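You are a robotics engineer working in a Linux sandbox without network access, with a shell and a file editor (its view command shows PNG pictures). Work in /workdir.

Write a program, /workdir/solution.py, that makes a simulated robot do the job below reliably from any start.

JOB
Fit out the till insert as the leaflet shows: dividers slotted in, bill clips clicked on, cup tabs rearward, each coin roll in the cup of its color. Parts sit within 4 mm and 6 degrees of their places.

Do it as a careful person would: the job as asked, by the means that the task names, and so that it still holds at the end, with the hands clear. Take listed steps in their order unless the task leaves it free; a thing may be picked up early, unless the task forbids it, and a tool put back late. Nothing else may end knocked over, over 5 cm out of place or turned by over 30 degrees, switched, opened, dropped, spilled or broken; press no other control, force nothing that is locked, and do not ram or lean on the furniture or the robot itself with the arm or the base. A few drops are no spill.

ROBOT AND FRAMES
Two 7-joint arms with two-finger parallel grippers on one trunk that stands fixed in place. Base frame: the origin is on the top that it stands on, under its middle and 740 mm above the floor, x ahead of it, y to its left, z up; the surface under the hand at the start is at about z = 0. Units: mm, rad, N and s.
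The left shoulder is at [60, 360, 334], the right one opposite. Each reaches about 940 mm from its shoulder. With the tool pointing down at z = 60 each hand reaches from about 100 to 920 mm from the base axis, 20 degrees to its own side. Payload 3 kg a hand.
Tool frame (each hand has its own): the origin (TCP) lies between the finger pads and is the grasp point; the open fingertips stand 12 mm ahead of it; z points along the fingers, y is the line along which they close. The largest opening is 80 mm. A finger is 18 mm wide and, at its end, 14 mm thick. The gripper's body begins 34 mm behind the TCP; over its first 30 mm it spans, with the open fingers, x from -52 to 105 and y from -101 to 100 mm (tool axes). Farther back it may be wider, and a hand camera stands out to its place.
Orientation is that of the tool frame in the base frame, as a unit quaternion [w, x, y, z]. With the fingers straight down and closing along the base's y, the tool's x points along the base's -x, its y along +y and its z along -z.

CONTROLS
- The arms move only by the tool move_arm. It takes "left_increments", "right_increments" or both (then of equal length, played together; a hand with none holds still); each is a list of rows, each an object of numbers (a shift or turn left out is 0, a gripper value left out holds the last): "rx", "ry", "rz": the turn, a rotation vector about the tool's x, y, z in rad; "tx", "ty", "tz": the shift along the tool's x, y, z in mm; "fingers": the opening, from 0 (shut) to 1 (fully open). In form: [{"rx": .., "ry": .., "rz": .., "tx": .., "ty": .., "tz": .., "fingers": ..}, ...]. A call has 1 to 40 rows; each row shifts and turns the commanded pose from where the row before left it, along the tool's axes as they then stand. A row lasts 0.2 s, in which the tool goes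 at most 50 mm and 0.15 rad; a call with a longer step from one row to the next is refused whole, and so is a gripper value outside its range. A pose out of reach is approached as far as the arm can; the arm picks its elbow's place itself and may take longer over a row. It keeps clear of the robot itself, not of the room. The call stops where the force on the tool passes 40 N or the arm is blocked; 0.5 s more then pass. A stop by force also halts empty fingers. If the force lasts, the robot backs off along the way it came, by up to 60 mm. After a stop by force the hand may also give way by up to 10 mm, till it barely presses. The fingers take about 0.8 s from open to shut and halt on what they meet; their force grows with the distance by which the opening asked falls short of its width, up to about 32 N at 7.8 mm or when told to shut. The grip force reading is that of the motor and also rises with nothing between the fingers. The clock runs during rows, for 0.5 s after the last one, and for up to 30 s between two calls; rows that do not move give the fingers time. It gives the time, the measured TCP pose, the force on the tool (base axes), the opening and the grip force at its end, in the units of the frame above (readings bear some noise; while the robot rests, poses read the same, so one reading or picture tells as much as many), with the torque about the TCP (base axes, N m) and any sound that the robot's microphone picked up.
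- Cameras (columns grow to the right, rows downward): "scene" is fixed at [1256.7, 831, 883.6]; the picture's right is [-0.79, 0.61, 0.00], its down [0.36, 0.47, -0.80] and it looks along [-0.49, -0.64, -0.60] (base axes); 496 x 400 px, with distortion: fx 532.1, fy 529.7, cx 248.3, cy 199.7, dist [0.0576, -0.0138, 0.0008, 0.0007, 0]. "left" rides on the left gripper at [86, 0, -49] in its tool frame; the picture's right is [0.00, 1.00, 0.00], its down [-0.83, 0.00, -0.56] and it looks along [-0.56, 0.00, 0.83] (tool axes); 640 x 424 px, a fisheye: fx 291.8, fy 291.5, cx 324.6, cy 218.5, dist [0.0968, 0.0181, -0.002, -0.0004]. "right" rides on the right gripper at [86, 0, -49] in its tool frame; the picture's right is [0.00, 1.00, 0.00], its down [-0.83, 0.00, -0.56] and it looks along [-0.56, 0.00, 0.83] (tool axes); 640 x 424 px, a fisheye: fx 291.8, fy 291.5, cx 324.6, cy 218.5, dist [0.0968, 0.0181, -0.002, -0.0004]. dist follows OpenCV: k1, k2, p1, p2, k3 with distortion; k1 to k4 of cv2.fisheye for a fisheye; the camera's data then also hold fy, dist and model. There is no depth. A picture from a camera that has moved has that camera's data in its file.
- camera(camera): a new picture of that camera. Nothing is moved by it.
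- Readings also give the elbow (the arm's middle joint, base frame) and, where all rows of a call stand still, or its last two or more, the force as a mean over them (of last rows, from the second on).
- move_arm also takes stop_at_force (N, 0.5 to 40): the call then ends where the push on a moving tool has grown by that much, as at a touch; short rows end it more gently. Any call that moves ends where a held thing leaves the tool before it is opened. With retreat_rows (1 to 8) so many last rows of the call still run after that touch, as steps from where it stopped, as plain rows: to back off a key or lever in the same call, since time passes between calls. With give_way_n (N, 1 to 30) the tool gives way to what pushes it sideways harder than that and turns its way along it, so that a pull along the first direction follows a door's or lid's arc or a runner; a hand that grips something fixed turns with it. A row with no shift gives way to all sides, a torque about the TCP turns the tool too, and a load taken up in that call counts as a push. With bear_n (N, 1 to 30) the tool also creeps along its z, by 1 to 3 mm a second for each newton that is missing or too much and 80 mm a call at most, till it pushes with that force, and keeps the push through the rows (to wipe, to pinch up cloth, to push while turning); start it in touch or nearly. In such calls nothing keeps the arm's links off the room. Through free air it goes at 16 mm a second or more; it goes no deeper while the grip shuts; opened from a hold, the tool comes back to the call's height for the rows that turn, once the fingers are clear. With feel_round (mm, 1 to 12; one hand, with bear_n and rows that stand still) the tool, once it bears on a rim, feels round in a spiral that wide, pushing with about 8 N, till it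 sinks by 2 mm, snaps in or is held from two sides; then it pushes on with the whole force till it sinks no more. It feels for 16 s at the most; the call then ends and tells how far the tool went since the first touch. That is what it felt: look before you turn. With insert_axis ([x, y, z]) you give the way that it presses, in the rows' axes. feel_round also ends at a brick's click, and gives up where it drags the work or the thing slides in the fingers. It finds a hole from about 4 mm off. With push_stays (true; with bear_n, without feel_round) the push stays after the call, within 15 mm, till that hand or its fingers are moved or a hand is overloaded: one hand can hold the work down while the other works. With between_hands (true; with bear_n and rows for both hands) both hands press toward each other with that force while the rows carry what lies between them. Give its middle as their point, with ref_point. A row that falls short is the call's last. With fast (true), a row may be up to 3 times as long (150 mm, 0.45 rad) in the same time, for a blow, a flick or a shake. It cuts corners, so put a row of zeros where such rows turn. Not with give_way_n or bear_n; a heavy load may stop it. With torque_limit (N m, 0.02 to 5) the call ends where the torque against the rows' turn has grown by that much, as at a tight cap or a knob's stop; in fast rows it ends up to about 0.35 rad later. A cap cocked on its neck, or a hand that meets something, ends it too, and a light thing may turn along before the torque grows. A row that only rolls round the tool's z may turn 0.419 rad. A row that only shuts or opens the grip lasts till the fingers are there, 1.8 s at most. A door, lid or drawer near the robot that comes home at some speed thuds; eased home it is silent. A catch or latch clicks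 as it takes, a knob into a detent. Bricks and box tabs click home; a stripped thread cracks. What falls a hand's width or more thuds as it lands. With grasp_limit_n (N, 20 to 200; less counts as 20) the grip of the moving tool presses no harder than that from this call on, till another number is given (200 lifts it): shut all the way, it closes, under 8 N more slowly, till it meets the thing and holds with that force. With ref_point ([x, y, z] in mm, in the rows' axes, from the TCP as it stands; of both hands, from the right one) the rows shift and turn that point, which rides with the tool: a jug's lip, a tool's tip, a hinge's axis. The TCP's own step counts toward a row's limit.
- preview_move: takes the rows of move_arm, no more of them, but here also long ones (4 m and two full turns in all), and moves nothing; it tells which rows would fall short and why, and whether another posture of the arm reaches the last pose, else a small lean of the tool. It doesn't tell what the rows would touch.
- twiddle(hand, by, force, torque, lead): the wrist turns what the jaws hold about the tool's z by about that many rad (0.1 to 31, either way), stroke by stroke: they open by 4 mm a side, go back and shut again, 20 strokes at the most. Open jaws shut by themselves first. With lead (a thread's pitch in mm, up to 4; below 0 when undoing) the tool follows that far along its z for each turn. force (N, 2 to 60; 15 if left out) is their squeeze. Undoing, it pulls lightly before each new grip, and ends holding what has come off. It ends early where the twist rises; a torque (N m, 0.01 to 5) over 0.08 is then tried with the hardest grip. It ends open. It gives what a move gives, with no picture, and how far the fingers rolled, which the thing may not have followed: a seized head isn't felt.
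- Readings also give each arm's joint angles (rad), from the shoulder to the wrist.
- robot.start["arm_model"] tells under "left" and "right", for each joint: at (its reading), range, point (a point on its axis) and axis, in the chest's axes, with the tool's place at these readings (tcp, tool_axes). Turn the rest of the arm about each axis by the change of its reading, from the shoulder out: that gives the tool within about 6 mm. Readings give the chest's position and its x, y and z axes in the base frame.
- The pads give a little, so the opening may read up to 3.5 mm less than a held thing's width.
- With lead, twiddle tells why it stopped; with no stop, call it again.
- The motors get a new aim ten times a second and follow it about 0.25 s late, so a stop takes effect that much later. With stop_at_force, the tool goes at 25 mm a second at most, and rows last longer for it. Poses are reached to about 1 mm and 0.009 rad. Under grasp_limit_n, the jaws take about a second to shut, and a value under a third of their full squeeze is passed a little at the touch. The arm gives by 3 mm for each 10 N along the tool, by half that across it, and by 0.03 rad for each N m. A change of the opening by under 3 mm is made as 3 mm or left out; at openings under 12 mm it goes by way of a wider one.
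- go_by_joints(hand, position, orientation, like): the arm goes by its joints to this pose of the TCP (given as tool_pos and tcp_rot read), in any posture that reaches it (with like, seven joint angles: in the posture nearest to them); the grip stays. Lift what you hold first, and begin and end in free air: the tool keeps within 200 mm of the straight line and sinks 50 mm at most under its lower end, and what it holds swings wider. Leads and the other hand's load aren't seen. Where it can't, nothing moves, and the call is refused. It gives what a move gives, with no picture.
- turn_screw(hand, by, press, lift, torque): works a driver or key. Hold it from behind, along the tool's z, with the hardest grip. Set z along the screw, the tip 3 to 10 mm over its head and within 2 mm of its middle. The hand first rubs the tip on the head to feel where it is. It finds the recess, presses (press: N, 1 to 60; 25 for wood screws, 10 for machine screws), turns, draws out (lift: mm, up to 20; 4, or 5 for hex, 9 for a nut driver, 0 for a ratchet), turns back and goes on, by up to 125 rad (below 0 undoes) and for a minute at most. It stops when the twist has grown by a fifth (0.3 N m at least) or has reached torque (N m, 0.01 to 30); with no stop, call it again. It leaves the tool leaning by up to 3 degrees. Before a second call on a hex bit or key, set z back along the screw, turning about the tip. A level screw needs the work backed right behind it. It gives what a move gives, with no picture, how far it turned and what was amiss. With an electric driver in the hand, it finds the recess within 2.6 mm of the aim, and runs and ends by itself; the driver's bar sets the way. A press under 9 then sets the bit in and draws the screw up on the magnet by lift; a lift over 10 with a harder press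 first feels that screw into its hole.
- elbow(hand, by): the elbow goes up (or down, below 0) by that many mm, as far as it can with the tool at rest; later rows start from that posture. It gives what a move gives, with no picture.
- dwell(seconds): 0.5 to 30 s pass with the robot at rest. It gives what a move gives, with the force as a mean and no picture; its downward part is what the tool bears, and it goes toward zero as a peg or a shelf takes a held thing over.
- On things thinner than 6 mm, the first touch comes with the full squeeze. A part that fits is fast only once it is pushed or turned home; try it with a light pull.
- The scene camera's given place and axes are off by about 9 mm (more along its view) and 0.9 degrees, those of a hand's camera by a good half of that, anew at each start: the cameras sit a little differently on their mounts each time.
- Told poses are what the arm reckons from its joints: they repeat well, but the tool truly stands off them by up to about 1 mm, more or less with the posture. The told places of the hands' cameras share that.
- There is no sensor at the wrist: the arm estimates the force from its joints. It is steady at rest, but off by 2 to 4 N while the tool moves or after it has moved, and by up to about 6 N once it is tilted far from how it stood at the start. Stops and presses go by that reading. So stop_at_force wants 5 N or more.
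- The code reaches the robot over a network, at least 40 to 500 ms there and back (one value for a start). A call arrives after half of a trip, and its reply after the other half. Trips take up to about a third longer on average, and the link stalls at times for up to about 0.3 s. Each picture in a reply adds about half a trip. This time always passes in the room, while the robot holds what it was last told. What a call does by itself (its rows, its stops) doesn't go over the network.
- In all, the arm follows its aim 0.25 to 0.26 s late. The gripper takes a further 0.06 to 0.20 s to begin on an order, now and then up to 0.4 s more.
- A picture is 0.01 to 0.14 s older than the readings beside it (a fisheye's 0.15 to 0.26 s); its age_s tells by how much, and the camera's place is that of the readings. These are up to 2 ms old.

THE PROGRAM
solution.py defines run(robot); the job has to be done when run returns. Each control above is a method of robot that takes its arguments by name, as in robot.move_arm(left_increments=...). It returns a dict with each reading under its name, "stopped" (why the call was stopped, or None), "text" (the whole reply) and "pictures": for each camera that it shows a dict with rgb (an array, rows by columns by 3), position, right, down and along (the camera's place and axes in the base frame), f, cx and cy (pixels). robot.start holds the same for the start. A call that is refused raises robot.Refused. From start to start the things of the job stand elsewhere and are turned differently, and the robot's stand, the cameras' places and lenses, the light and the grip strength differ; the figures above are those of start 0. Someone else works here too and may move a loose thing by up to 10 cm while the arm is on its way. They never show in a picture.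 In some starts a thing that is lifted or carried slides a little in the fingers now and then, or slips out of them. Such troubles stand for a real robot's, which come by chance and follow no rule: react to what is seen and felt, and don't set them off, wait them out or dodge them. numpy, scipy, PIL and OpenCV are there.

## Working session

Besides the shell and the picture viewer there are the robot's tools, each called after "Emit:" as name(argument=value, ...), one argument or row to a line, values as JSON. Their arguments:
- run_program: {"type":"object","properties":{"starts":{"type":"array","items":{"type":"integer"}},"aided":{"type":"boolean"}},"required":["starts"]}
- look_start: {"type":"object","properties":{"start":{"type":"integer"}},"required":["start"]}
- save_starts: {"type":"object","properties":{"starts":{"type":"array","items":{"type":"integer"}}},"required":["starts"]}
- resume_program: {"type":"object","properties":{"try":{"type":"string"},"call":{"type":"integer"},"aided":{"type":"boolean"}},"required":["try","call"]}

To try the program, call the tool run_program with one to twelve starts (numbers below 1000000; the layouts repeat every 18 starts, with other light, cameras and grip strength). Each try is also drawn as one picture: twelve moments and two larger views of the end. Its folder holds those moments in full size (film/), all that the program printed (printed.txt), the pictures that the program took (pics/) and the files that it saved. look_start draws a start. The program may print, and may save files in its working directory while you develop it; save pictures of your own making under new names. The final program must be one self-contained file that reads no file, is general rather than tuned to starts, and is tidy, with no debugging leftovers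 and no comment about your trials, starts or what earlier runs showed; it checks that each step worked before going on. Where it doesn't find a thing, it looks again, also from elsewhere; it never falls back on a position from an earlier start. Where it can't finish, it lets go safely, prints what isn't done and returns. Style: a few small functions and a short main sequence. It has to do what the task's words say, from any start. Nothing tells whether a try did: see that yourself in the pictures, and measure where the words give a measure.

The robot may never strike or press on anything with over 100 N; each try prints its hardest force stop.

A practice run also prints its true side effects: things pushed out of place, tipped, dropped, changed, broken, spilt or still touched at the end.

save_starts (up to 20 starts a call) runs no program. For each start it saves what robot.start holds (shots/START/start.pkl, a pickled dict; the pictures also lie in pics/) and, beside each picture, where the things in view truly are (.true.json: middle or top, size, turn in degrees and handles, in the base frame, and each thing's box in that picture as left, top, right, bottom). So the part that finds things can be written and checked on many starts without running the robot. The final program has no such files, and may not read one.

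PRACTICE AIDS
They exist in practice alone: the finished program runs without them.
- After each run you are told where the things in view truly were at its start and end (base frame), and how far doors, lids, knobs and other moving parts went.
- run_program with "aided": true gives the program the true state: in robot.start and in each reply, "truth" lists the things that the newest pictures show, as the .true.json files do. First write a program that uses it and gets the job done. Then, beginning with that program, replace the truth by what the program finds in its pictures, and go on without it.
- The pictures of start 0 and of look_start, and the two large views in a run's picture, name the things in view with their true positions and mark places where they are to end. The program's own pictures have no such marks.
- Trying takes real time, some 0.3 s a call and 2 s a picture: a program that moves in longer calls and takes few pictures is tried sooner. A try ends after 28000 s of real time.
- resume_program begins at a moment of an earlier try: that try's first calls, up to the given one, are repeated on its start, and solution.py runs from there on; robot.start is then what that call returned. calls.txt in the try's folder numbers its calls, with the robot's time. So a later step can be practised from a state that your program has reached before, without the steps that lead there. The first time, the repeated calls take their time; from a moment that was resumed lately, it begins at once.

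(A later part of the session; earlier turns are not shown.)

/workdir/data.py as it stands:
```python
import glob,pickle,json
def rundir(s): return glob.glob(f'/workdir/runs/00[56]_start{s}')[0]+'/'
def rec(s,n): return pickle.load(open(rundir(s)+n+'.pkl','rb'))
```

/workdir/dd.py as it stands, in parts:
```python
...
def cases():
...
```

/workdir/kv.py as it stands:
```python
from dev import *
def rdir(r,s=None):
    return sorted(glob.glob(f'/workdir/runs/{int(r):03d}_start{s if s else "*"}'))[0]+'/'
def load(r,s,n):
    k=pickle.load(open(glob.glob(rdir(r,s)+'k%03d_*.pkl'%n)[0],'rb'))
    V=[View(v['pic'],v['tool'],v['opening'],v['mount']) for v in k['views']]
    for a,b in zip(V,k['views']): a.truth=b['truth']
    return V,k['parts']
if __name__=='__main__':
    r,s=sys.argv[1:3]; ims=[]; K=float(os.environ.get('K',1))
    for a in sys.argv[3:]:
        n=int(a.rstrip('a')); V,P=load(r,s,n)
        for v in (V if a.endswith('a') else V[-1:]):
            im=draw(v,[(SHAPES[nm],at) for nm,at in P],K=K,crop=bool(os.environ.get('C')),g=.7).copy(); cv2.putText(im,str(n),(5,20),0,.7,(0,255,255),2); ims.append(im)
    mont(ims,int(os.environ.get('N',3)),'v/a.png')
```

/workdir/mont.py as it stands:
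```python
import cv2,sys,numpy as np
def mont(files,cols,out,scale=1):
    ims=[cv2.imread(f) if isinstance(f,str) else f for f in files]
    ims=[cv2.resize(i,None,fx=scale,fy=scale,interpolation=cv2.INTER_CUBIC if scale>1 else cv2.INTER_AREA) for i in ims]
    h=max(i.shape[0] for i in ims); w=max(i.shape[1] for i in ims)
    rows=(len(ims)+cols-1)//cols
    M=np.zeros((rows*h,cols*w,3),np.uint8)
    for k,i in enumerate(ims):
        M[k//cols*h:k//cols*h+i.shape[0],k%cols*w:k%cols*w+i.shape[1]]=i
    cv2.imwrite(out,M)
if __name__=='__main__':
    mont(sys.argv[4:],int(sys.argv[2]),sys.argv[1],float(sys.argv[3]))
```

```bash
cd /workdir && cat src/g_pick.py src/h_seat.py
```

```text
# ---------------------------------------------------------------- picking

# The tool's pose in the part's frame, the opening beforehand, the width held, and how unwelcome the grasp is.
Grasp = collections.namedtuple("Grasp", "tool opening width cost", defaults=[0])
REGRASP = 3  # the cost of a grasp by which the part cannot be seated
PLAY = (3, 1.5, 3, 0.3, 3, 1)  # how far a held part may have shifted and turned, in the tool's axes
BY_THE_HEAD = Grasp(pose(0, 0, 8, 180) @ DOWN, 34, 20)
TABLE = box(-1000, 2000, -1500, 1500, -100, 2)


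def hand_points(opening, width):
    """Points on the closing fingers, the gripper's body and the camera, in the tool frame."""
    across = np.outer((-1, 1), np.linspace(width / 2, opening / 2 + 14, 7)).ravel()
    return np.r_[lattice(np.linspace(-9, 9, 6), across, np.arange(12, -34, -4)),
                 lattice((-10, 0, 10), np.outer((-1, 1), opening / 2 + np.array([20, 27])).ravel(), [-22]),
                 lattice((-25, -8, 8, 25), np.linspace(-100, 100, 15), [-34]),
                 lattice(np.linspace(40, 105, 6), (-20, 0, 20), [-34])]


def grasps(part):
    """The ways to take the part, the preferred ones first."""
    if part.kind == "divider":
        return [Grasp(pose(x, 0, 31, yaw) @ DOWN, 20, 4) for x in (0, 8, -8, 16, -16) for yaw in (0, 180)]
    if part.kind == "cup":
        by_faces = [Grasp(pose(-39.5, 0, 51, yaw) @ DOWN, 22, 5) for yaw in (90, -90)]
        return by_faces + [Grasp(pose(-36.5, 0, 51, yaw) @ DOWN, 42, 29.5, 2) for yaw in (180, 0)]
    if part.kind == "roll":
        width = 2 * part.shape.radius
        return [Grasp(pose(x, 0, 8, yaw) @ DOWN, width + room, width)
                for x in (0, 10, -10) for room in (16, 8) for yaw in (0, 180)]
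    sideways = pose(roll=-90 if part.at[2, 1] > 0 else 90)
    by_strip = [Grasp(STRIP @ sideways @ pose(x, 0, height, 180) @ DOWN, opening, 3, REGRASP)
                for height in (7, 9) for opening in (16, 11) for x in (66, 71, 76, 61)]
    by_foot = [Grasp(FOOT @ sideways @ pose(4, 0, height, 180) @ DOWN, opening, 9, REGRASP)
               for height in (7, 9) for opening in (20, 15)]
    upright = [Grasp(frame @ pose(0, 0, height, 180) @ DOWN, width + 12, width, REGRASP)
               for frame, width in ((FOOT, 17.5), (STRIP @ pose(65), 14)) for height in (6, 9)]
    return [BY_THE_HEAD, BY_THE_HEAD._replace(opening=28)] + by_strip + by_foot + upright


def lean(tool):
    """How far the fingers are from pointing straight down."""
    return np.degrees(np.arccos(np.clip(-tool[2, 2], -1, 1)))


def rate(cell, part, grasp, seat):
    """The merit of a grasp: a part well seen, room for the hand, fingers that point down, a wrist little wound."""
    arm, tool = cell.arm_for(part.at), part.at @ grasp.tool
    others = [cell.insert] + cell.seated() + cell.around(part)
    room = gap(place(tool, hand_points(grasp.opening, grasp.width)), blocks_of(others) + [TABLE])
    winding = max(abs(arm.winding(T)) for T in [tool] + [cell.insert.at @ seat @ grasp.tool] * (grasp.cost < REGRASP))
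    failures = sum(near(tool, other, 8, 15) for other in cell.failed)
    return (min(room, 4) + 0.03 * tool[2, 3] - 3 * failures - 10 * (part.score <= SURE)
            - 0.01 * winding - 0.1 * max(winding - 150, 0) - 0.5 * max(lean(tool) - 30, 0))


def seat_is_free(cell, k, part):
    """Whether no loose thing but this part lies in the place of step k."""
    return not overlap(Part(part.name, cell.insert.at @ STEPS[k].seat), cell.around(part))


def choose(cell, numbers):
    """The one of these steps that is easiest now, with its part and grasp."""
    options = [(rate(cell, part, grasp, STEPS[k].seat) - grasp.cost - 0.04 * rank - 0.5 * k, k, part, grasp)
               for k in numbers for part in cell.loose if part.name == STEPS[k].name and seat_is_free(cell, k, part)
               for rank, grasp in enumerate(grasps(part)) if lean(part.at @ grasp.tool) < 40]
    if not options:
        raise Trouble(f"no {names(numbers)} is in sight")
    return max(options, key=lambda option: option[0])[1:]


class Hold:
    """A part in a hand: its pose in the tool frame (`grip`), and a tool pose at which it can be put down (`rest`)."""

    def __init__(self, arm, part, grasp):
        self.arm, self.part, self.grasp, self.rest = arm, part, grasp, arm.tool
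        self.grip = inv(arm.tool) @ part.at

    @property
    def at(self):
        return self.arm.tool @ self.grip

    def tool_for(self, at):
        return at @ inv(self.grip)

    def check(self):
        """The opening tells whether the part is still between the fingers."""
        if not max(self.grasp.width - 3.6, 0.9) < self.arm.opening < self.grasp.width + 2.5:
            raise Trouble(f"the {self.part.name} is not in the hand")

    def measure(self, view, spread=PLAY):
        """See how the part sits between the pads; `spread` is how far it may have slid and swung."""
        self.check()
        tool, starts = self.arm.tool, [pose(pitch=8 * k) if spread[4] else pose(y=spread[1] * k) for k in (0, -1, 1)]
        fits = [fit([view], self.part.shape, tool @ start @ self.grip, spread, tool) for start in starts]
        at, score = max(fits, key=lambda result: result[1] - 0.005 * apart(self.at, result[0])[1])
        self.part.at, self.grip = at, inv(tool) @ at
        if score < 0.33 or (self.part.kind != "roll" and not near(self.grip, inv(self.grasp.tool), 40, 14)):
            raise Trouble(f"the {self.part.name} has slipped in the hand")


def shut(arm, grasp):
    """Shut the fingers; where their tips catch on something, do it a little higher."""
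    for _ in range(3):
        if arm.grip(0) and arm.opening < grasp.width + 2.5:
            return
        arm.grip(grasp.opening)
        arm.move(arm.aim @ pose(z=-2))
    raise Trouble("the fingers catch on something")


def take(arm, part, grasp, spread, blocks):
    """Close in on the part, placing it anew from each picture on the way, and shut the fingers on it."""
    arm.grip(grasp.opening)
    arm.travel(part.at @ grasp.tool @ pose(z=-90))
    views = []
    for share, back, enough in ((1, 36, 0.36), (0.5, 28, 0.28)):
        views.append(arm.look())
        at, _ = fit(views, part.shape, part.at, share * np.array(spread), blocks=blocks)
        score = agreement(views[-1:], part.shape, at, blocks)
        if score < enough:
            raise Trouble(f"the {part.name} is not where it was")
        part.at = Part(part.name, at).at
        arm.reach(part.at @ grasp.tool @ pose(z=-back))
    target = part.at @ grasp.tool
    if not arm.ease(arm.slack() @ target):
        if not near(arm.tool, target, 5, 4):
            raise Trouble(f"something is in the way of the {part.name}")
        arm.move(arm.aim @ pose(z=-1))
    shut(arm, grasp)
    part.at = arm.tool @ inv(grasp.tool @ nudge(step_between(target, arm.tool) * [1, 0, 1, 0, 1, 0]))
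    hold = Hold(arm, part, grasp)
    hold.check()
    arm.hold = hold
    return hold


def pick(cell, part, grasp):
    """Take the part and lift it. The grasp counts as failed unless that works."""
    arm = cell.use(cell.arm_for(part.at))
    cell.failed.append(part.at @ grasp.tool)
    hold = take(arm, part, grasp, (4, 4, 3, 2, 2, 2.5), blocks_of(cell.around(part)))
    cell.loose = [other for other in cell.loose if other is not part]
    arm.move(raised(arm.aim, 45), pace=12)
    hold.check()
    cell.failed.pop()
    return hold


def hand_over(cell, hold, seat):
    """Pass a clip that was taken from its side to the other hand, which takes it by its head."""
    giver, taker = hold.arm, cell.other(hold.arm)
    tilted = pose(560, cell.insert.at[1, 3], CARRY + 15, roll=45 * giver.sign)
    spot = min((tilted @ pose(yaw=yaw) @ pose(-45) for yaw in (0, 180)), key=lambda at: hold.tool_for(at)[2, 2])
    giver.travel(hold.tool_for(spot))
    taker.grip(BY_THE_HEAD.opening)
    taker.travel(hold.at @ BY_THE_HEAD.tool @ pose(z=-90))
    view = taker.look()
    view.screens += hand_blocks(giver.tool, giver.opening)
    hold.measure(view, (4, 3, 4, 1.5, 3, 1.5))
    taken = take(taker, hold.part, BY_THE_HEAD, (3, 3, 3, 2, 2, 2), hand_blocks(giver.tool, giver.opening))
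    taken.rest = taken.tool_for(cell.insert.at @ seat)
    giver.let_go()
    giver.move(giver.aim @ pose(20, 0, -60))
    cell.use(taker)
    return taken


def by_way_of_rail(cell, hold):
    """Set a clip whose head had no room for the fingers on a free stretch of the rail, and take it by its head."""
    trays, others = ([part for part in cell.loose if (part.name == "tray") == is_tray] for is_tray in (True, False))
    if not trays:
        raise Trouble("the tray is not in sight")
    spots = [Part("clip", levelled(trays[0].at) @ pose(29.5, y, 43)) for y in range(-15, 101, 10)]
    spot = max(spots, key=lambda spot: min(gap(place(spot.at, spot.shape.points), blocks_of(others)), 60))
    hold.measure(hold.arm.look())
    hold.rest = hold.tool_for(spot.at)
    put_down(hold.arm)
    return pick(cell, spot, BY_THE_HEAD)


def put_down(arm):
    """Lower what the hand holds until it rests, and let go. A clip that hangs is drawn along to lay it down."""
    hold = arm.hold
    if hold and arm.opening > 0.9:
        with contextlib.suppress(Trouble):
            arm.travel(raised(hold.rest, CARRY - hold.rest[2, 3]))
        down = raised(arm.aim, hold.rest[2, 3] - arm.aim[2, 3])
        arm.ease(down)
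        hang = arm.tool[2, 3] - down[2, 3]
        if hang > 35 and hold.part.kind == "clip":
            outward = unit(place(hold.rest @ inv(hold.grasp.tool), (45, 0, -15))[:2] - hold.rest[:2, 3])
            arm.move(raised(down, hang + 15))
            arm.move(pose(*outward * hang) @ arm.aim, pace=15)
            arm.ease(raised(arm.aim, -50))
            arm.move(raised(down, arm.aim[2, 3] - down[2, 3]), pace=2.5, bear_n=7)
    if hold or not arm.parked:
        arm.let_go()


# ---------------------------------------------------------------- seating

def watch_divider(cell, hold, insert):
    """Have the other hand's camera measure the divider from the side, against the insert."""
    across = 125 if hold.part.name == "long divider" else 90
    view = cell.other(hold.arm).look_at(hold.at[:3, 3], 345, across, 35)
    view.screens += hand_blocks(hold.arm.tool, hold.arm.opening)
    seen = cell.fit_insert([view], hold.part.blocks())
    if seen is None:
        raise Trouble("the insert is not where it was")
    view.told = insert @ inv(seen) @ view.told
    hold.measure(view, (4, 0, 3, 0, 3, 0))


def line_up(cell, hold, seat, height):
    """Hover over the seat and measure the held part against the insert; gives the seat as the hand sees it."""
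    arm, divider = hold.arm, hold.part.kind == "divider"
    for _ in range(4):
        hover = raised(hold.tool_for(cell.insert.at @ seat), height)
        cell.use(arm).travel(hover)
        view = arm.look()
        hold.measure(view, (0, 2.2, 0, 0.1, 0, 0.5) if divider else PLAY)
        insert = cell.fit_insert([view], hold.part.blocks())
        if insert is None:
            find_insert(cell, arm)
            continue
        cell.insert.at = levelled(insert)
        if divider:
            watch_divider(cell, hold, insert)
            hold.measure(view, (0, 0.5, 0, 0.1, 0, 0.3))
        if near(hover, raised(hold.tool_for(insert @ seat), height), 6, 5):
            return insert @ seat
    raise Trouble(f"the {hold.part.name} could not be lined up")


def height_over(hold, seat):
    return hold.at[2, 3] - seat[2, 3]


def seat_divider(cell, hold, seat):
    """Dip one end into its slot, slide it to the slot's back, then bring the other end down."""
    arm, seat = hold.arm, line_up(cell, hold, seat, 55)
    half, end = hold.part.shape.blocks[0][1][0], 1 if seat[0, 0] > -0.5 else -1

    def tilted(slide, height, dip):
        corner, slope = pose(end * half), end * np.degrees(dip / half / 2)
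        return hold.tool_for(seat @ pose(end * slide, 0, height) @ corner @ pose(pitch=slope) @ inv(corner))

    arm.reach(tilted(-2, 40, 11))
    slack = arm.slack()
    for stage in ((-2, 25, 11), (2.3, 25, 11), (2.3, 23, 0), (1, 18, 0), (0.5, -4, 0)):
        if not arm.ease(slack @ tilted(*stage), force=14):
            break
    return height_over(hold, seat) < 3


def seat_clip(cell, hold, seat):
    """Set the head on its stud, feeling round for it if need be, and press until it clicks."""
    arm, seat = hold.arm, line_up(cell, hold, seat, 25)
    arm.reach(hold.tool_for(raised(seat, 11)))
    arm.heard = ""
    arm.ease(arm.slack() @ hold.tool_for(raised(seat, -3)))
    if height_over(hold, seat) > 4.5:
        arm.play([{}] * 3, bear_n=30, feel_round=4)
    for _ in range(12):
        if "snap" not in arm.heard and arm.push < 28:
            arm.move(raised(arm.aim, -1.5))
    arm.move(arm.tool)
    return "snap" in arm.heard


def seat_cup(cell, hold, seat):
    """Lower the cup until it stands on the insert's floor."""
    arm, seat = hold.arm, line_up(cell, hold, seat, 60)
    arm.reach(hold.tool_for(raised(seat, 36)))
    arm.ease(arm.slack() @ hold.tool_for(raised(seat, -3)))
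    return height_over(hold, seat) < 3.5


def seat_roll(cell, hold, seat):
    """Lower the roll into its cup as far as the rim lets the fingertips go."""
    arm, seat = hold.arm, line_up(cell, hold, seat, 70)
    tool = hold.tool_for(seat)
    tool = raised(tool, FLOOR + 30 + 13.5 - tool[2, 3])
    arm.reach(raised(tool, 12))
    arm.ease(arm.slack() @ tool)
    return near(arm.tool, tool, 4, 4)


SEATING = {"divider": seat_divider, "clip": seat_clip, "cup": seat_cup, "roll": seat_roll}


def seat_part(cell, hold, seat):
    """Seat the held part, lining it up anew if it does not go home, and let go of it."""
    arm, part = hold.arm, hold.part
    if part.kind == "roll" or part.name == "short divider":
        seat = min((seat, seat @ pose(yaw=180)), key=lambda at: abs(arm.winding(hold.tool_for(cell.insert.at @ at))))
    for shift in ((0, 0), (-1.5, 0), (-0.5, 1.2), (-0.5, -1.2)):
        home = SEATING[part.kind](cell, hold, pose(*shift) @ seat)
        hold.check()
        if home:
            arm.let_go()
            return
        arm.move(raised(arm.aim, 40), pace=8)
        find_insert(cell, arm)
    raise Trouble(f"the {part.name} does not go home")


def push_roll(cell, arm, k, shift):
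    """Draw a roll along its cup with the fingertips resting on it."""
    seat = cell.insert.at @ STEPS[k].seat
    top = seat @ pose(5, 0, SHAPES[STEPS[k].name].radius + 12) @ DOWN
    arm.grip(10)
    arm.travel(raised(top, 30))
    arm.reach(raised(top, 4))
    if not arm.ease(raised(arm.aim, -10), force=5):
        arm.move(pose(*seat[:3, 0] * shift) @ arm.aim, pace=0.7, bear_n=6)
    arm.move(raised(arm.aim, 60))


def confirm(cell, arm, k):
    """Count step k as done if its part is seen in place. A roll near one end of its cup is drawn to the middle."""
    for tries_left in (2, 1, 0):
        off = inspect(cell, arm, {k}).get(k)
        if off is None:
            return False
        if not (tries_left and "roll" in STEPS[k].name and abs(off[0]) > 2.4):
            cell.done.add(k)
            return True
        push_roll(cell, arm, k, -off[0])


# ---------------------------------------------------------------- the job

def do_step(cell, k, part, grasp):
    """Pick the part, take it anew if the grasp won't do for seating, seat it, and see that it is in place."""
    hold = pick(cell, part, grasp)
    if grasp.cost == REGRASP:
        on_its_side = abs(hold.grip[2, 1]) > 0.5
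        hold = hand_over(cell, hold, STEPS[k].seat) if on_its_side else by_way_of_rail(cell, hold)
    seat_part(cell, hold, STEPS[k].seat)
    if not confirm(cell, hold.arm, k):
        raise Trouble(f"the {part.name} is not in its place")


def free_hands(cell):
    """Put down whatever is held and park both arms."""
    for arm in sorted((cell.left, cell.right), key=lambda arm: arm.hold is not None):
        put_down(arm)
        arm.park()


def do_one_of(cell, numbers):
    """Do one of these steps; after a mishap, free the hands, look at everything anew and try again."""
    k = None
    for attempt, turn in enumerate((0, 30, -30, 60, 0, 30, -30, 60)):
        try:
            if attempt:
                free_hands(cell)
                find_insert(cell, cell.right)
            if k is not None and STEPS[k].name != "clip" and confirm(cell, cell.right, k):
                return
            if attempt or not serves(cell.loose, numbers):
                survey(cell, numbers, turn)
            k, part, grasp = choose(cell, numbers)
            return do_step(cell, k, part, grasp)
        except Trouble as trouble:
            print(f"Trying again: {trouble}.")
    raise Trouble("too many attempts have failed")


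def run(robot):
    cell, everything = Cell(robot), set(range(len(STEPS)))
    try:
        find_insert(cell, cell.left)
        for arm in (cell.left, cell.right):
            calibrate_camera(cell, arm)
        for _ in range(3):
            for stage in STAGES:
                while stage - cell.done:
                    do_one_of(cell, stage - cell.done)
            cell.done = set(inspect(cell, cell.right, everything))
            if cell.done == everything:
                break
    except Trouble as trouble:
        print(f"Giving up: {trouble}.")
    with contextlib.suppress(Trouble):
        free_hands(cell)
    print("Done." if cell.done == everything else f"Not done: {names(everything - cell.done)}.")
```

```bash
cd /workdir && cat t_tumble.py && cat dd.py && cat x5.py && cat dbg.py && cat rp.py
```

```text
from dd import *
from multiprocessing import Pool
def cup2(colour,bx=40,by=24,zt=15):
    floor, tab = box(-bx, bx, -by, by, 0, 4), box(-42, -37, -14.6, 14.6, 30, 54)
    walls = [box(-42, 42, s * 25, s * 28, 8, 30) for s in (-1, 1)]
    walls += [box(s * 39, s * 42, -28, 28, 8, 30) for s in (-1, 1)]
    walls += [box(-bx, bx, s*22, s*by, 0, 8) for s in (-1,1)]+[box(s*38,s*bx,-by,by,0,8) for s in (-1,1)]
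    lines = rectangle(-42, 42, -28, 28, 30) + rectangle(-39, 39, -25, 25, 30) + 2 * box_lines(tab, False)
    lines += [np.array([[-39, y, 15.2], [39, y, 15.2]]) for y in (-25, 25)]
    lines += rectangle(-bx,bx,-by,by,0)
    for s,t in itertools.product((-1,1),repeat=2):
        c=np.array([[s*42,t*28,30],[s*42,t*28,zt],[s*bx,t*by,0]],float); lines+=[c[:2],c[1:]]
    paint = [(colour, lattice(range(-30, 31, 15), (-21, -14, 14, 21), [26]))]
    return Shape(walls + [floor, tab], lines, 4, paint, [pose(z=TRAY_FLOOR)])
for c in CUP_YS: SHAPES[c+' cup']=cup2(c)
def tumble(views,name,centre,known):
    shape=SHAPES[name]; mid=pose(0,0,-20)
    rests=[pose(z=40,pitch=p,roll=r)@mid for p in (-90,-60,-30,0,30,60,90) for r in np.linspace(0,360,max(1,round(12*np.cos(np.radians(p)))),endpoint=False)]
    t0=time.time(); guesses=[at for rest in rests for at in scan(views,shape,rest,centre)[:int(os.environ.get('G',4))]]
    t1=time.time(); parts=[examine(views,name,at,[5,5,9,9,9,5]) for at in guesses]
    parts=[p for p in parts if not overlap(p,known)]
    t2=time.time(); rng=np.random.default_rng(0)
    first=max(p.score for p in parts)
    for keep in (40,20,10,5,5):
        parts.sort(key=lambda p:-p.score); top=[]
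        for p in parts:
            if len(top)<keep and not any(near(p.at,q.at,4,8) for q in top): top.append(p)
        parts=top+[examine(views,name,p.at@inv(mid)@pose(yaw=180*(i==0))@nudge(rng.normal(0,1,6)*[3,3,3,6,6,6]*(i>0))@mid,[4,4,4,6,6,6]) for p in top for i in range(3)]
    parts.sort(key=lambda p:-p.score)
    return parts,(t1-t0,t2-t1,time.time()-t2),first
def one(c):
    s,n,name,t=c; V,P=load(38,s,n); centre=P[0][1][:3,3]; known=[Part(*p) for p in P[2:]]
    up=search(V,name,centre,known)[0]
    parts,T,first=tumble(V,name,centre,known); b=parts[0]
    def err(p): return norm(place(p.at,(0,0,27))-t['centre']), np.degrees(np.arccos(p.at[2,2]))-t['tilt']
    other=next((p for p in parts if not near(p.at,b.at,10,15)),b)
    print(s,n,name,'tilt',t['tilt'],'| upright %.2f err %.0f %.0f'%(up.score,*err(up)),'| tumble %.2f>%.2f err %.0f %.0f next %.2f'%(first,b.score,*err(b),other.score),np.round(T),flush=True)
    return s,n,name,b.at
if __name__=='__main__':
    C=[c for c in cases() if c[3]['tilt']>int(os.environ.get('T',12))]
    with Pool(2) as p: pickle.dump(p.map(one,C,1),open('tumble.pkl','wb'))
from kv import *
import re
NM={"blue":"nickel","green":"dime","orange":"quarter","grey":"dollar"}
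def cases():
    out=[]
    for d in sorted(glob.glob('runs/038_*')):
        r,s=re.findall(r'\d+',d)
        for k in sorted(glob.glob(d+'/k*_drop.pkl')):
            n=int(re.findall(r'k(\d+)_',k)[0]); K=pickle.load(open(k,'rb')); name,c=K['parts'][0]
            T=[t for v in K['views'] for t in v['truth'] if t['name']==NM[name.split()[0]]+' cup']
            if T and abs(T[0]['centre'][1]-c[1,3])<=160: out.append((s,n,name,T[0]))
    return out
if __name__=='__main__':
    ims=[]
    for s,n,name,t in cases():
        if t['tilt']<45: continue
        V,P=load(38,s,n)
        for v in (V[0],V[2]):
            u=v.pixels(np.array([t['centre']]))[0].astype(int); im=np.pad(v.rgb,((60,60),(60,60),(0,0)))[u[1]:u[1]+120,u[0]:u[0]+120,::-1]
            im=cv2.resize((255*(im/255)**.7).astype(np.uint8),None,fx=2.6,fy=2.6,interpolation=cv2.INTER_CUBIC); cv2.putText(im,f"{s}:{n} {t['tilt']}",(3,16),0,.55,(0,255,255),2); ims.append(im)
    print(len(cases()),t); mont(ims,6,'v/a.png')

def _run(robot):
    cell = Cell(robot)
    find_insert(cell, cell.left)
    for arm in (cell.left, cell.right): calibrate_camera(cell, arm)
    rng = np.random.default_rng(int(abs(cell.insert.at[1, 3]) * 1000))
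    do_one_of(cell, {0})
    cups = {6, 7, 8, 9}
    for _ in range(rng.integers(0, 2)): do_one_of(cell, cups - cell.done)
    for n in range(6):
        try:
            cell.loose = [p for p in cell.loose if p.score > .6 or p.name == "tray"]
            k, part, grasp = choose(cell, cups - cell.done)
            hold = pick(cell, part, grasp); arm = hold.arm
            goal = hold.tool_for(cell.insert.at @ STEPS[k].seat); top = raised(goal, CARRY - goal[2, 3]); up = raised(arm.aim, CARRY - arm.aim[2, 3])
            arm.move(up); way = top[:3, 3] - up[:3, 3]; share = rng.uniform(0.1, 0.95)
            if norm(way) < 150: way = np.array([-60, -250, 0.]) 
            way_t = up[:3, :3].T @ way; count = int(norm(way) / 40) + 1
            rows = [dict(zip(("tx", "ty", "tz"), (way_t / count).tolist())) for _ in range(count)]
            rows[max(0, int(share * count) - 1)]["fingers"] = 0.1
            arm.play(rows); arm.aim = arm.tool; arm.robot.dwell(seconds=2); arm.hold = None
            log("DROP", part.name, share)
            free_hands(cell); find_insert(cell, cell.right)
            t = [t for t in _TRUTH["last"] if t["name"] == {"blue": "nickel", "green": "dime", "orange": "quarter", "grey": "dollar"}[part.name.split()[0]] + " cup"]
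            print(part.name, "%.1f" % share, *[(x["centre"], x["yaw"], x["tilt"]) for x in t])
            for y in (-290, 0):
                centre = cell.insert.at[:3, 3] + (30 if y else 0, y, 0)
                views = [cell.use(cell.right).look_at(centre + (20, aside, 0), 340, 0, el) for aside, el in ((-80, 85), (80, 85), (0, 62))]
                keep("drop", views, [Part(part.name, pose(*centre)), cell.insert] + cell.seated())
                if t and t[0]["centre"][1] < centre[1] + 150: break
            for p in search(views, part.name, centre, cell.seated())[:1]: cell.loose.append(p); log("found", p.score, p.at)
        except Trouble as t:
            print("T", t); free_hands(cell)
            if "sight" in str(t): break
    free_hands(cell); _TRUTH.pop("last")


# ---- dev only
import pickle
np.set_printoptions(suppress=True, precision=2, linewidth=200)
_LOG = open("log.txt", "w"); _N = [0]; _T = [0.0]; _TRUTH = {}; _CALLS = [0]
def _fmt(a):
    if isinstance(a, np.ndarray) and a.shape == (4, 4):
        return "<%.1f %.1f %.1f | %.1f %.1f %.1f>" % (*a[:3, 3], *Rotation.from_matrix(a[:3, :3]).as_euler("ZYX", degrees=True))
    if isinstance(a, np.ndarray): return "[" + " ".join("%.1f" % x for x in a.ravel()) + "]"
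    if isinstance(a, (float, np.floating)): return "%.2f" % a
    if isinstance(a, tuple): return "(" + " ".join(map(_fmt, a)) + ")"
    return str(a).replace("\n", " / ")
def log(*a):
    print("%4.0f c%d" % (_T[0], _CALLS[0]), *map(_fmt, a), file=_LOG, flush=True)
def keep(tag, views, parts):
    _N[0] += 1
    pickle.dump({"views": [dict(pic=v.picture, tool=v.tool, opening=v.opening, mount=v.mount.copy(), truth=v.truth) for v in views],
                 "parts": [(p.name, p.at) for p in parts]}, open("k%03d_%s.pkl" % (_N[0], tag), "wb"))
    log("   kept", _N[0], tag)
_vi = View.__init__
def _init(self, picture, tool, opening, mount, *more):
    _vi(self, picture, tool, opening, mount, *more); self.tool, self.picture, self.opening, self.truth = tool, dict(picture), opening, _TRUTH.get("last")
View.__init__ = _init
class _Spy:
    def __init__(self, robot): self._r = robot; self.start = robot.start; self.Refused = robot.Refused
    def __getattr__(self, name):
        f = getattr(self._r, name)
        def call(**k):
            try: r = f(**k)
            except self.Refused as e: _CALLS[0] += 1; log("refused", e); raise
            _T[0] = r.get("time", _T[0]); _CALLS[0] += 1
            text = r.get("text", "")
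            odd = [l for l in text.split("\n") if not l.startswith(("left_", "right_", "time", "chest", "left joints", "right joints")) and l.strip()]
            if name != "camera" and (odd or r.get("stopped")): log("      ..", name, r.get("stopped"), " / ".join(odd)[:300])
            if r.get("truth") and name == "camera":
                _TRUTH["before"] = _TRUTH.get("last", []); _TRUTH["last"] = r["truth"]
                for t in r["truth"]:
                    seen = _TRUTH.setdefault(t["name"], [])
                    if not any(norm(np.subtract(t["centre"], o["centre"])) < 1.5 and abs(t["yaw"] - o["yaw"]) < 1.5 for o in seen):
                        seen.append(t); log("      truth", t["name"], t["centre"], t["yaw"], t["tilt"])
            return r
        return call
import sys as _sys
_LAST = {}
def _wrap(owner, name, after):
    f = owner[name] if isinstance(owner, dict) else getattr(owner, name)
    def g(*a, **k):
        caller = _sys._getframe(1)
        r = f(*a, **k); after(r, caller, *a, **k); return r
    owner.__setitem__(name, g) if isinstance(owner, dict) else setattr(owner, name, g)
_G = globals()
def _on_fit(r, c, views, shape, at, *a, **k):
    if c.f_code.co_name == "fit_insert":
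        log("insert", r[1], step_between(at, r[0])); keep("insert", views, [Part("insert", r[0])])
    if c.f_code.co_name == "take": _LAST["refit"] = views, at
    _LAST.setdefault("fits", []).append(r); del _LAST["fits"][:-3]
_wrap(_G, "fit", _on_fit)
def _on_agreement(r, c, views, shape, at, *a):
    if c.f_code.co_name == "take":
        V, old = _LAST.pop("refit"); name = c.f_locals["part"].name
        log("refit", name, r, step_between(pose(*old[:3, 3]), at @ inv(old) @ pose(*old[:3, 3]))); keep("refit", V, [Part(name, at)])
    if c.f_code.co_name == "calibrate_camera": log("calibrated", r, step_between(np.eye(4), views[0].mount), at)
_wrap(_G, "agreement", _on_agreement)
def _on_examine(r, c, views, *a, **k):
    if c.f_code.co_name == "find_insert": log("find insert", r.score, r.at)
    if "offset_at_home" in c.f_code.co_qualname: _LAST.setdefault("home", []).append(r)
_wrap(_G, "examine", _on_examine)
def _on_home(r, c, cell, views, k):
    p = max(_LAST.pop("home"), key=lambda p: p.score)
    log("home?", p.name, p.score, step_between(cell.insert.at @ STEPS[k].seat, p.at), r is not None); keep("home", views, [p])
_wrap(_G, "offset_at_home", _on_home)
def _on_search(r, c, views, name, centre, *a):
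    if c.f_code.co_name == "survey":
        log("survey", c.f_locals["y"], name, *[(round(p.score, 2), p.at) for p in r[:c.f_locals["wanted"][name] + 1] if p.score > .25])
        if _LAST.get("sv") != id(views[0]): _LAST["sv"] = id(views[0]); keep("survey", views, [])
_wrap(_G, "search", _on_search)
_wrap(_G, "choose", lambda r, c, cell, n: log("grasp", r[0], r[1].name, rate(cell, r[1], r[2], STEPS[r[0]].seat) - r[2].cost, r[1].at, r[2].tool, r[2][1:]))
_wrap(_G, "shut", lambda r, c, arm, g: log("closed", c.f_locals["part"].name, arm.opening, step_between(c.f_locals["target"], arm.tool)))
_measure = Hold.measure
def _m(self, view, *a):
    before = self.grip; _LAST["fits"] = []
    try: _measure(self, view, *a)
    finally:
        sc = [s for at, s in _LAST["fits"] if at is self.part.at]
        if sc: log("in hand", self.part.name, sc[0], step_between(np.eye(4), self.grip @ inv(before)), "w", self.arm.opening); keep("hand", [view], [Part(self.part.name, self.part.at)])
Hold.measure = _m
def _on_ease(r, c, arm, *a, **k):
    n, L = c.f_code.co_name, c.f_locals
    if n == "seat_divider": log("stage", L["stage"], r, step_between(L["seat"], arm.hold.at))
    elif n.startswith("seat_"): log("down", r, step_between(L["seat"], arm.hold.at))
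    elif n == "take" and not r: log("touched early", step_between(L["target"], arm.tool))
    elif n in ("put_down", "push_roll"): log(n, r, arm.tool)
_wrap(Arm, "ease", _on_ease)
_wrap(Arm, "let_go", lambda r, c, arm: log("let go", c.f_code.co_name))
Trouble.__init__ = lambda self, text: log("TROUBLE", text)
_run = run
def run(robot):
    spy = _Spy(robot); _run(spy)
    if "last" not in _TRUTH: return
    T = spy.camera(camera="scene")["truth"]; T += [t for t in _TRUTH["before"] if t["name"] not in [u["name"] for u in T]]
    ins = [t for t in T if t["name"] == "till insert"][0]; I = pose(*ins["centre"][:2], 0, ins["yaw"] - 90)
    C = {"nickel": -87, "dime": -29, "quarter": 29, "dollar": 87}; worst = {}
    for t in T:
        w = t["name"].split(); p = place(inv(I), t["centre"]); dy = (t["yaw"] - ins["yaw"] + 180) % 360 - 180
        if w[-1] in ("tray", "insert"): continue
        S = {"long": [(41.7, 0, 22)], "short": [(-41, y, 22) for y in SLOT_YS], "bill": [(-86, y, 29) for y in STUD_YS]}.get(w[0]) or [(95, C[w[0]], 31 if w[1] == "cup" else 20)]
        if w[0] == "short": dy -= 90
        if w[0] == "short" or w[1] == "roll": dy = (dy + 90) % 180 - 90
        d = min(norm((p - s) * (1, 1, 0.3 if w[1] == "roll" else 1)) for s in S); k = w[-1]
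        worst[k] = np.maximum(worst.get(k, (0, 0, 0))[:2], (d, max(abs(dy), 0 if k == "roll" else t["tilt"]))).tolist() + [worst.get(k, (0, 0, 0))[2] + 1]
    print("VERDICT", " ".join("%s x%d %.1fmm %.0fdeg;" % (k, v[2], v[0], v[1]) for k, v in worst.items()))
from dev import *
import json
def rview(d,n,side,mount,opening=80):
    j=json.load(open(f'{d}/pics/{n:03d}_{side}.json')); j['rgb']=cv2.imread(f'{d}/pics/{n:03d}_{side}.png')[:,:,::-1].copy()
    C=pose(*j['position']); C[:3,:3]=Rotation.from_matrix(np.array([j['right'],j['down'],j['along']]).T).as_matrix()
    M=pose(86,0,-49); M[:3,:3]=Rotation.from_matrix(np.array([[0,1,0],[-.827,0,-.562],[-.562,0,.827]]).T).as_matrix()
    return View(j,C@inv(M),opening,mount)
def f(a): return "<%.1f %.1f %.1f | %.1f %.1f %.1f>" % (*a[:3, 3], *Rotation.from_matrix(a[:3, :3]).as_euler("ZYX", degrees=True))
if __name__=='__main__':
    d='runs/033_start1010'; m=np.eye(4)
    ins=search([rview(d,5,'left',m)],'insert',np.array([510,0,0]))[0]
    at=calibrate([rview(d,n,'left',m) for n in (9,12,16,20,23)],Part('insert',levelled(ins.at))); print(f(at),step_between(np.eye(4),m))
    for ns,off in (((59,63,66),(30,290)),((70,73,76),(0,0)),((92,96,99),(-80,520))):
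        V=[rview(d,n,'left',m) for n in ns]
        P=search(V,'long divider',at[:3,3]+(*off,0))
        for p in P[:2]:
            q=examine(V,p.name,p.at@pose(yaw=180),[3,3,3,1.7,1.7,1.7])
            print(ns,round(p.score,3),f(p.at),round(agreement(V,p.shape,p.at),3),'flipped',round(q.score,3),f(q.at))
```

```bash
cd /workdir; cat kv.py; cat kv2.py; cat ck.py; cat lg.sh
```

```text
from dev import *
def rdir(r,s=None):
    return sorted(glob.glob(f'/workdir/runs/{int(r):03d}_start{s if s else "*"}'))[0]+'/'
def load(r,s,n):
    k=pickle.load(open(glob.glob(rdir(r,s)+'k%03d_*.pkl'%n)[0],'rb'))
    V=[View(v['pic'],v['tool'],v['opening'],v['mount']) for v in k['views']]
    for a,b in zip(V,k['views']): a.truth=b['truth']
    return V,k['parts']
if __name__=='__main__':
    r,s=sys.argv[1:3]; ims=[]; K=float(os.environ.get('K',1))
    for a in sys.argv[3:]:
        n=int(a.rstrip('a')); V,P=load(r,s,n)
        for v in (V if a.endswith('a') else V[-1:]):
            im=draw(v,[(SHAPES[nm],at) for nm,at in P],K=K,crop=bool(os.environ.get('C')),g=.7).copy(); cv2.putText(im,str(n),(5,20),0,.7,(0,255,255),2); ims.append(im)
    mont(ims,int(os.environ.get('N',3)),'v/a.png')
from kv import *
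ims=[]; K=float(os.environ.get('K',1))
for a in sys.argv[1:]:
    f=a.split(':'); r,s,n=f[:3]; V,P=load(r,s,int(n)); v=V[int(f[3]) if len(f)>3 else -1]
    im=draw(v,[(SHAPES[nm],at) for nm,at in P] if not os.environ.get('RAW') else [],K=K,crop=bool(os.environ.get('C')),g=.7).copy(); cv2.putText(im,a,(5,20),0,.7,(0,255,255),2); ims.append(im)
mont(ims,int(os.environ.get('N',3)),'v/a.png')
import sys,numpy as np
# per line: start, then x y z yaw for: insert long short short (cup roll)x4 clip x3
for l in sys.stdin:
    v=l.split()
    if not v: continue
    A=np.array(v[1:],float).reshape(15,4); I=A[0]; a=np.radians(I[3]-90); R=np.array([[np.cos(a),np.sin(a)],[-np.sin(a),np.cos(a)]])
    P=(A[:,:2]-I[:2])@R.T; D=(A[:,3]-I[3]+180)%360-180; E=[];G=[]
    def add(i,S,z,d): E.append(min(np.linalg.norm(np.r_[P[i]-s,A[i,2]-z]) for s in S)); G.append(abs(d))
    add(1,[(41.7,0)],22,D[1])
    for i in (2,3): add(i,[(-41,-38.7),(-41,38.7)],22,D[i]%180-90)
    for k,(y,z) in enumerate(zip((-87,-29,29,87),(19,17.5,20.5,22))):
        add(4+2*k,[(95,y)],31,D[4+2*k]); add(5+2*k,[(95,y)],z,(D[5+2*k]+90)%180-90)
    for i in (12,13,14): add(i,[(-86,y) for y in (-77.3,0,77.3)],29,D[i])
    ok=max(E)<4 and max(G)<6 and abs(P[2,1]-P[3,1])>70 and np.diff(np.sort(P[12:,1])).min()>70
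    print(v[0],'worst %.1f mm (item %d), %.0f deg'%(max(E),np.argmax(E),max(G)),'OK' if ok else 'FAIL')
#!/bin/bash
# lg.sh run start from_time to_time
f=$(ls -d /workdir/runs/$(printf %03d $1)_start$2)/log.txt
awk -v a=$3 -v b=$4 '$1>=a && $1<=b' $f | grep -v -E "\.\. [a-z_]+ None stops so far: [0-9]+, the hardest at [0-9]+ N$" | sed -E 's/stopped in row ([0-9]+) \((left|right) hand\): the force on the tool changed by as much as was asked; the commanded pose now lies on the row.s line, as far along as the tool got/TOUCH r\1/g; s/ time: .*//; s/ +/ /g' | awk '/ kept /{printf " #%s", $4; next} {printf "\n%s", substr($0,1,'${W:-170}')}'; echo
```

```bash
cd /workdir && cat dev.py && python3 dd.py && python3 -c "
from dd import *
for c in cases(): print(c[0],c[1],c[2],c[3]['centre'],c[3]['yaw'],c[3]['tilt'])
"
```

```text
import glob,pickle,os,sys,time
os.environ['OPENBLAS_NUM_THREADS']='1'
for f in sorted(glob.glob('/workdir/src/[a-z]_*.py')): exec(compile(open(f).read(),f,'exec'))
from data import rec,rundir
from mont import mont
np.set_printoptions(suppress=True,precision=2,linewidth=160)
def toolof(read,h):
    T=pose(*read[h+'_tool_pos']); q=read[h+'_tcp_rot']; T[:3,:3]=Rotation.from_quat([q[1],q[2],q[3],q[0]]).as_matrix(); return T
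def getview(s,n,mount):
    r=rec(s,n); h='left' if n[0]=='L' else 'right'
    return View(r['pic'],toolof(r['read'],h),80,mount)
def truth(s):
    out={}
    for n in ['L0','LT0','LT1','LT2','RT0','RT1','RT2']:
        for t in rec(s,n)['truth']: out[(t['name'],round(t['centre'][0]/6),round(t['centre'][1]/6))]=t
    return list(out.values())
def draw(view,items,K=2,crop=True,g=0.6,pad=25):
    im=(255*(view.rgb/255)**g).astype(np.uint8)[:,:,::-1]; im=cv2.resize(im,None,fx=K,fy=K,interpolation=cv2.INTER_CUBIC); A=[]
    for shape,at in items:
        t=Trace(view,shape,at,2)
        for q in (t.pixels+.5)*K: cv2.circle(im,(int(q[0]),int(q[1])),1,(0,255,255),-1); A.append(q)
    if crop and A:
        A=np.array(A); lo=np.maximum(A.min(0)-pad,0).astype(int); hi=(A.max(0)+pad).astype(int); im=im[lo[1]:hi[1],lo[0]:hi[0]]
    return im
28 {'name': 'dime cup', 'centre': [701.0, -192.0, 35.0], 'size': [56.0, 84.0, 54.0], 'yaw': 76.0, 'tilt': 10, 'foot_top_z': [0.0, 70.0]}
54 20 green cup [607.0, -347.0, 31.0] 93.0 0
54 23 green cup [607.0, -333.0, 31.0] 93.0 0
54 26 green cup [611.0, -283.0, 39.0] 93.0 26
54 31 grey cup [526.0, -203.0, 37.0] 94.0 11
54 35 grey cup [634.0, 8.0, 28.0] 82.0 158
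56 23 green cup [583.0, -300.0, 31.0] 66.0 0
56 26 green cup [590.0, -165.0, 25.0] -158.0 157
56 32 grey cup [581.0, -86.0, 36.0] 90.0 51
58 20 green cup [602.0, -265.0, 31.0] 86.0 0
58 23 green cup [593.0, -143.0, 30.0] -60.0 157
60 14 green cup [547.0, -233.0, 45.0] 97.0 35
60 17 blue cup [536.0, -179.0, 38.0] -4.0 84
63 20 green cup [603.0, -93.0, 52.0] 143.0 34
63 26 grey cup [651.0, 36.0, 39.0] 81.0 180
65 14 blue cup [604.0, -186.0, 40.0] 88.0 41
65 17 green cup [601.0, -256.0, 31.0] 87.0 0
65 20 green cup [603.0, -96.0, 40.0] 88.0 58
65 24 orange cup [519.0, -4.0, 39.0] 4.0 58
65 28 grey cup [587.0, 23.0, 53.0] 23.0 88
68 14 blue cup [601.0, -86.0, 30.0] 88.0 79
68 17 green cup [534.0, -157.0, 40.0] 3.0 35
68 20 orange cup [514.0, -84.0, 37.0] 89.0 16
71 14 blue cup [593.0, -233.0, 31.0] 86.0 0
71 17 blue cup [592.0, -230.0, 31.0] 87.0 0
71 20 blue cup [595.0, -211.0, 31.0] 88.0 0
71 23 blue cup [602.0, -149.0, 19.0] -77.0 163
71 26 green cup [594.0, -281.0, 31.0] 90.0 0
71 29 green cup [701.0, -192.0, 35.0] 76.0 10
```

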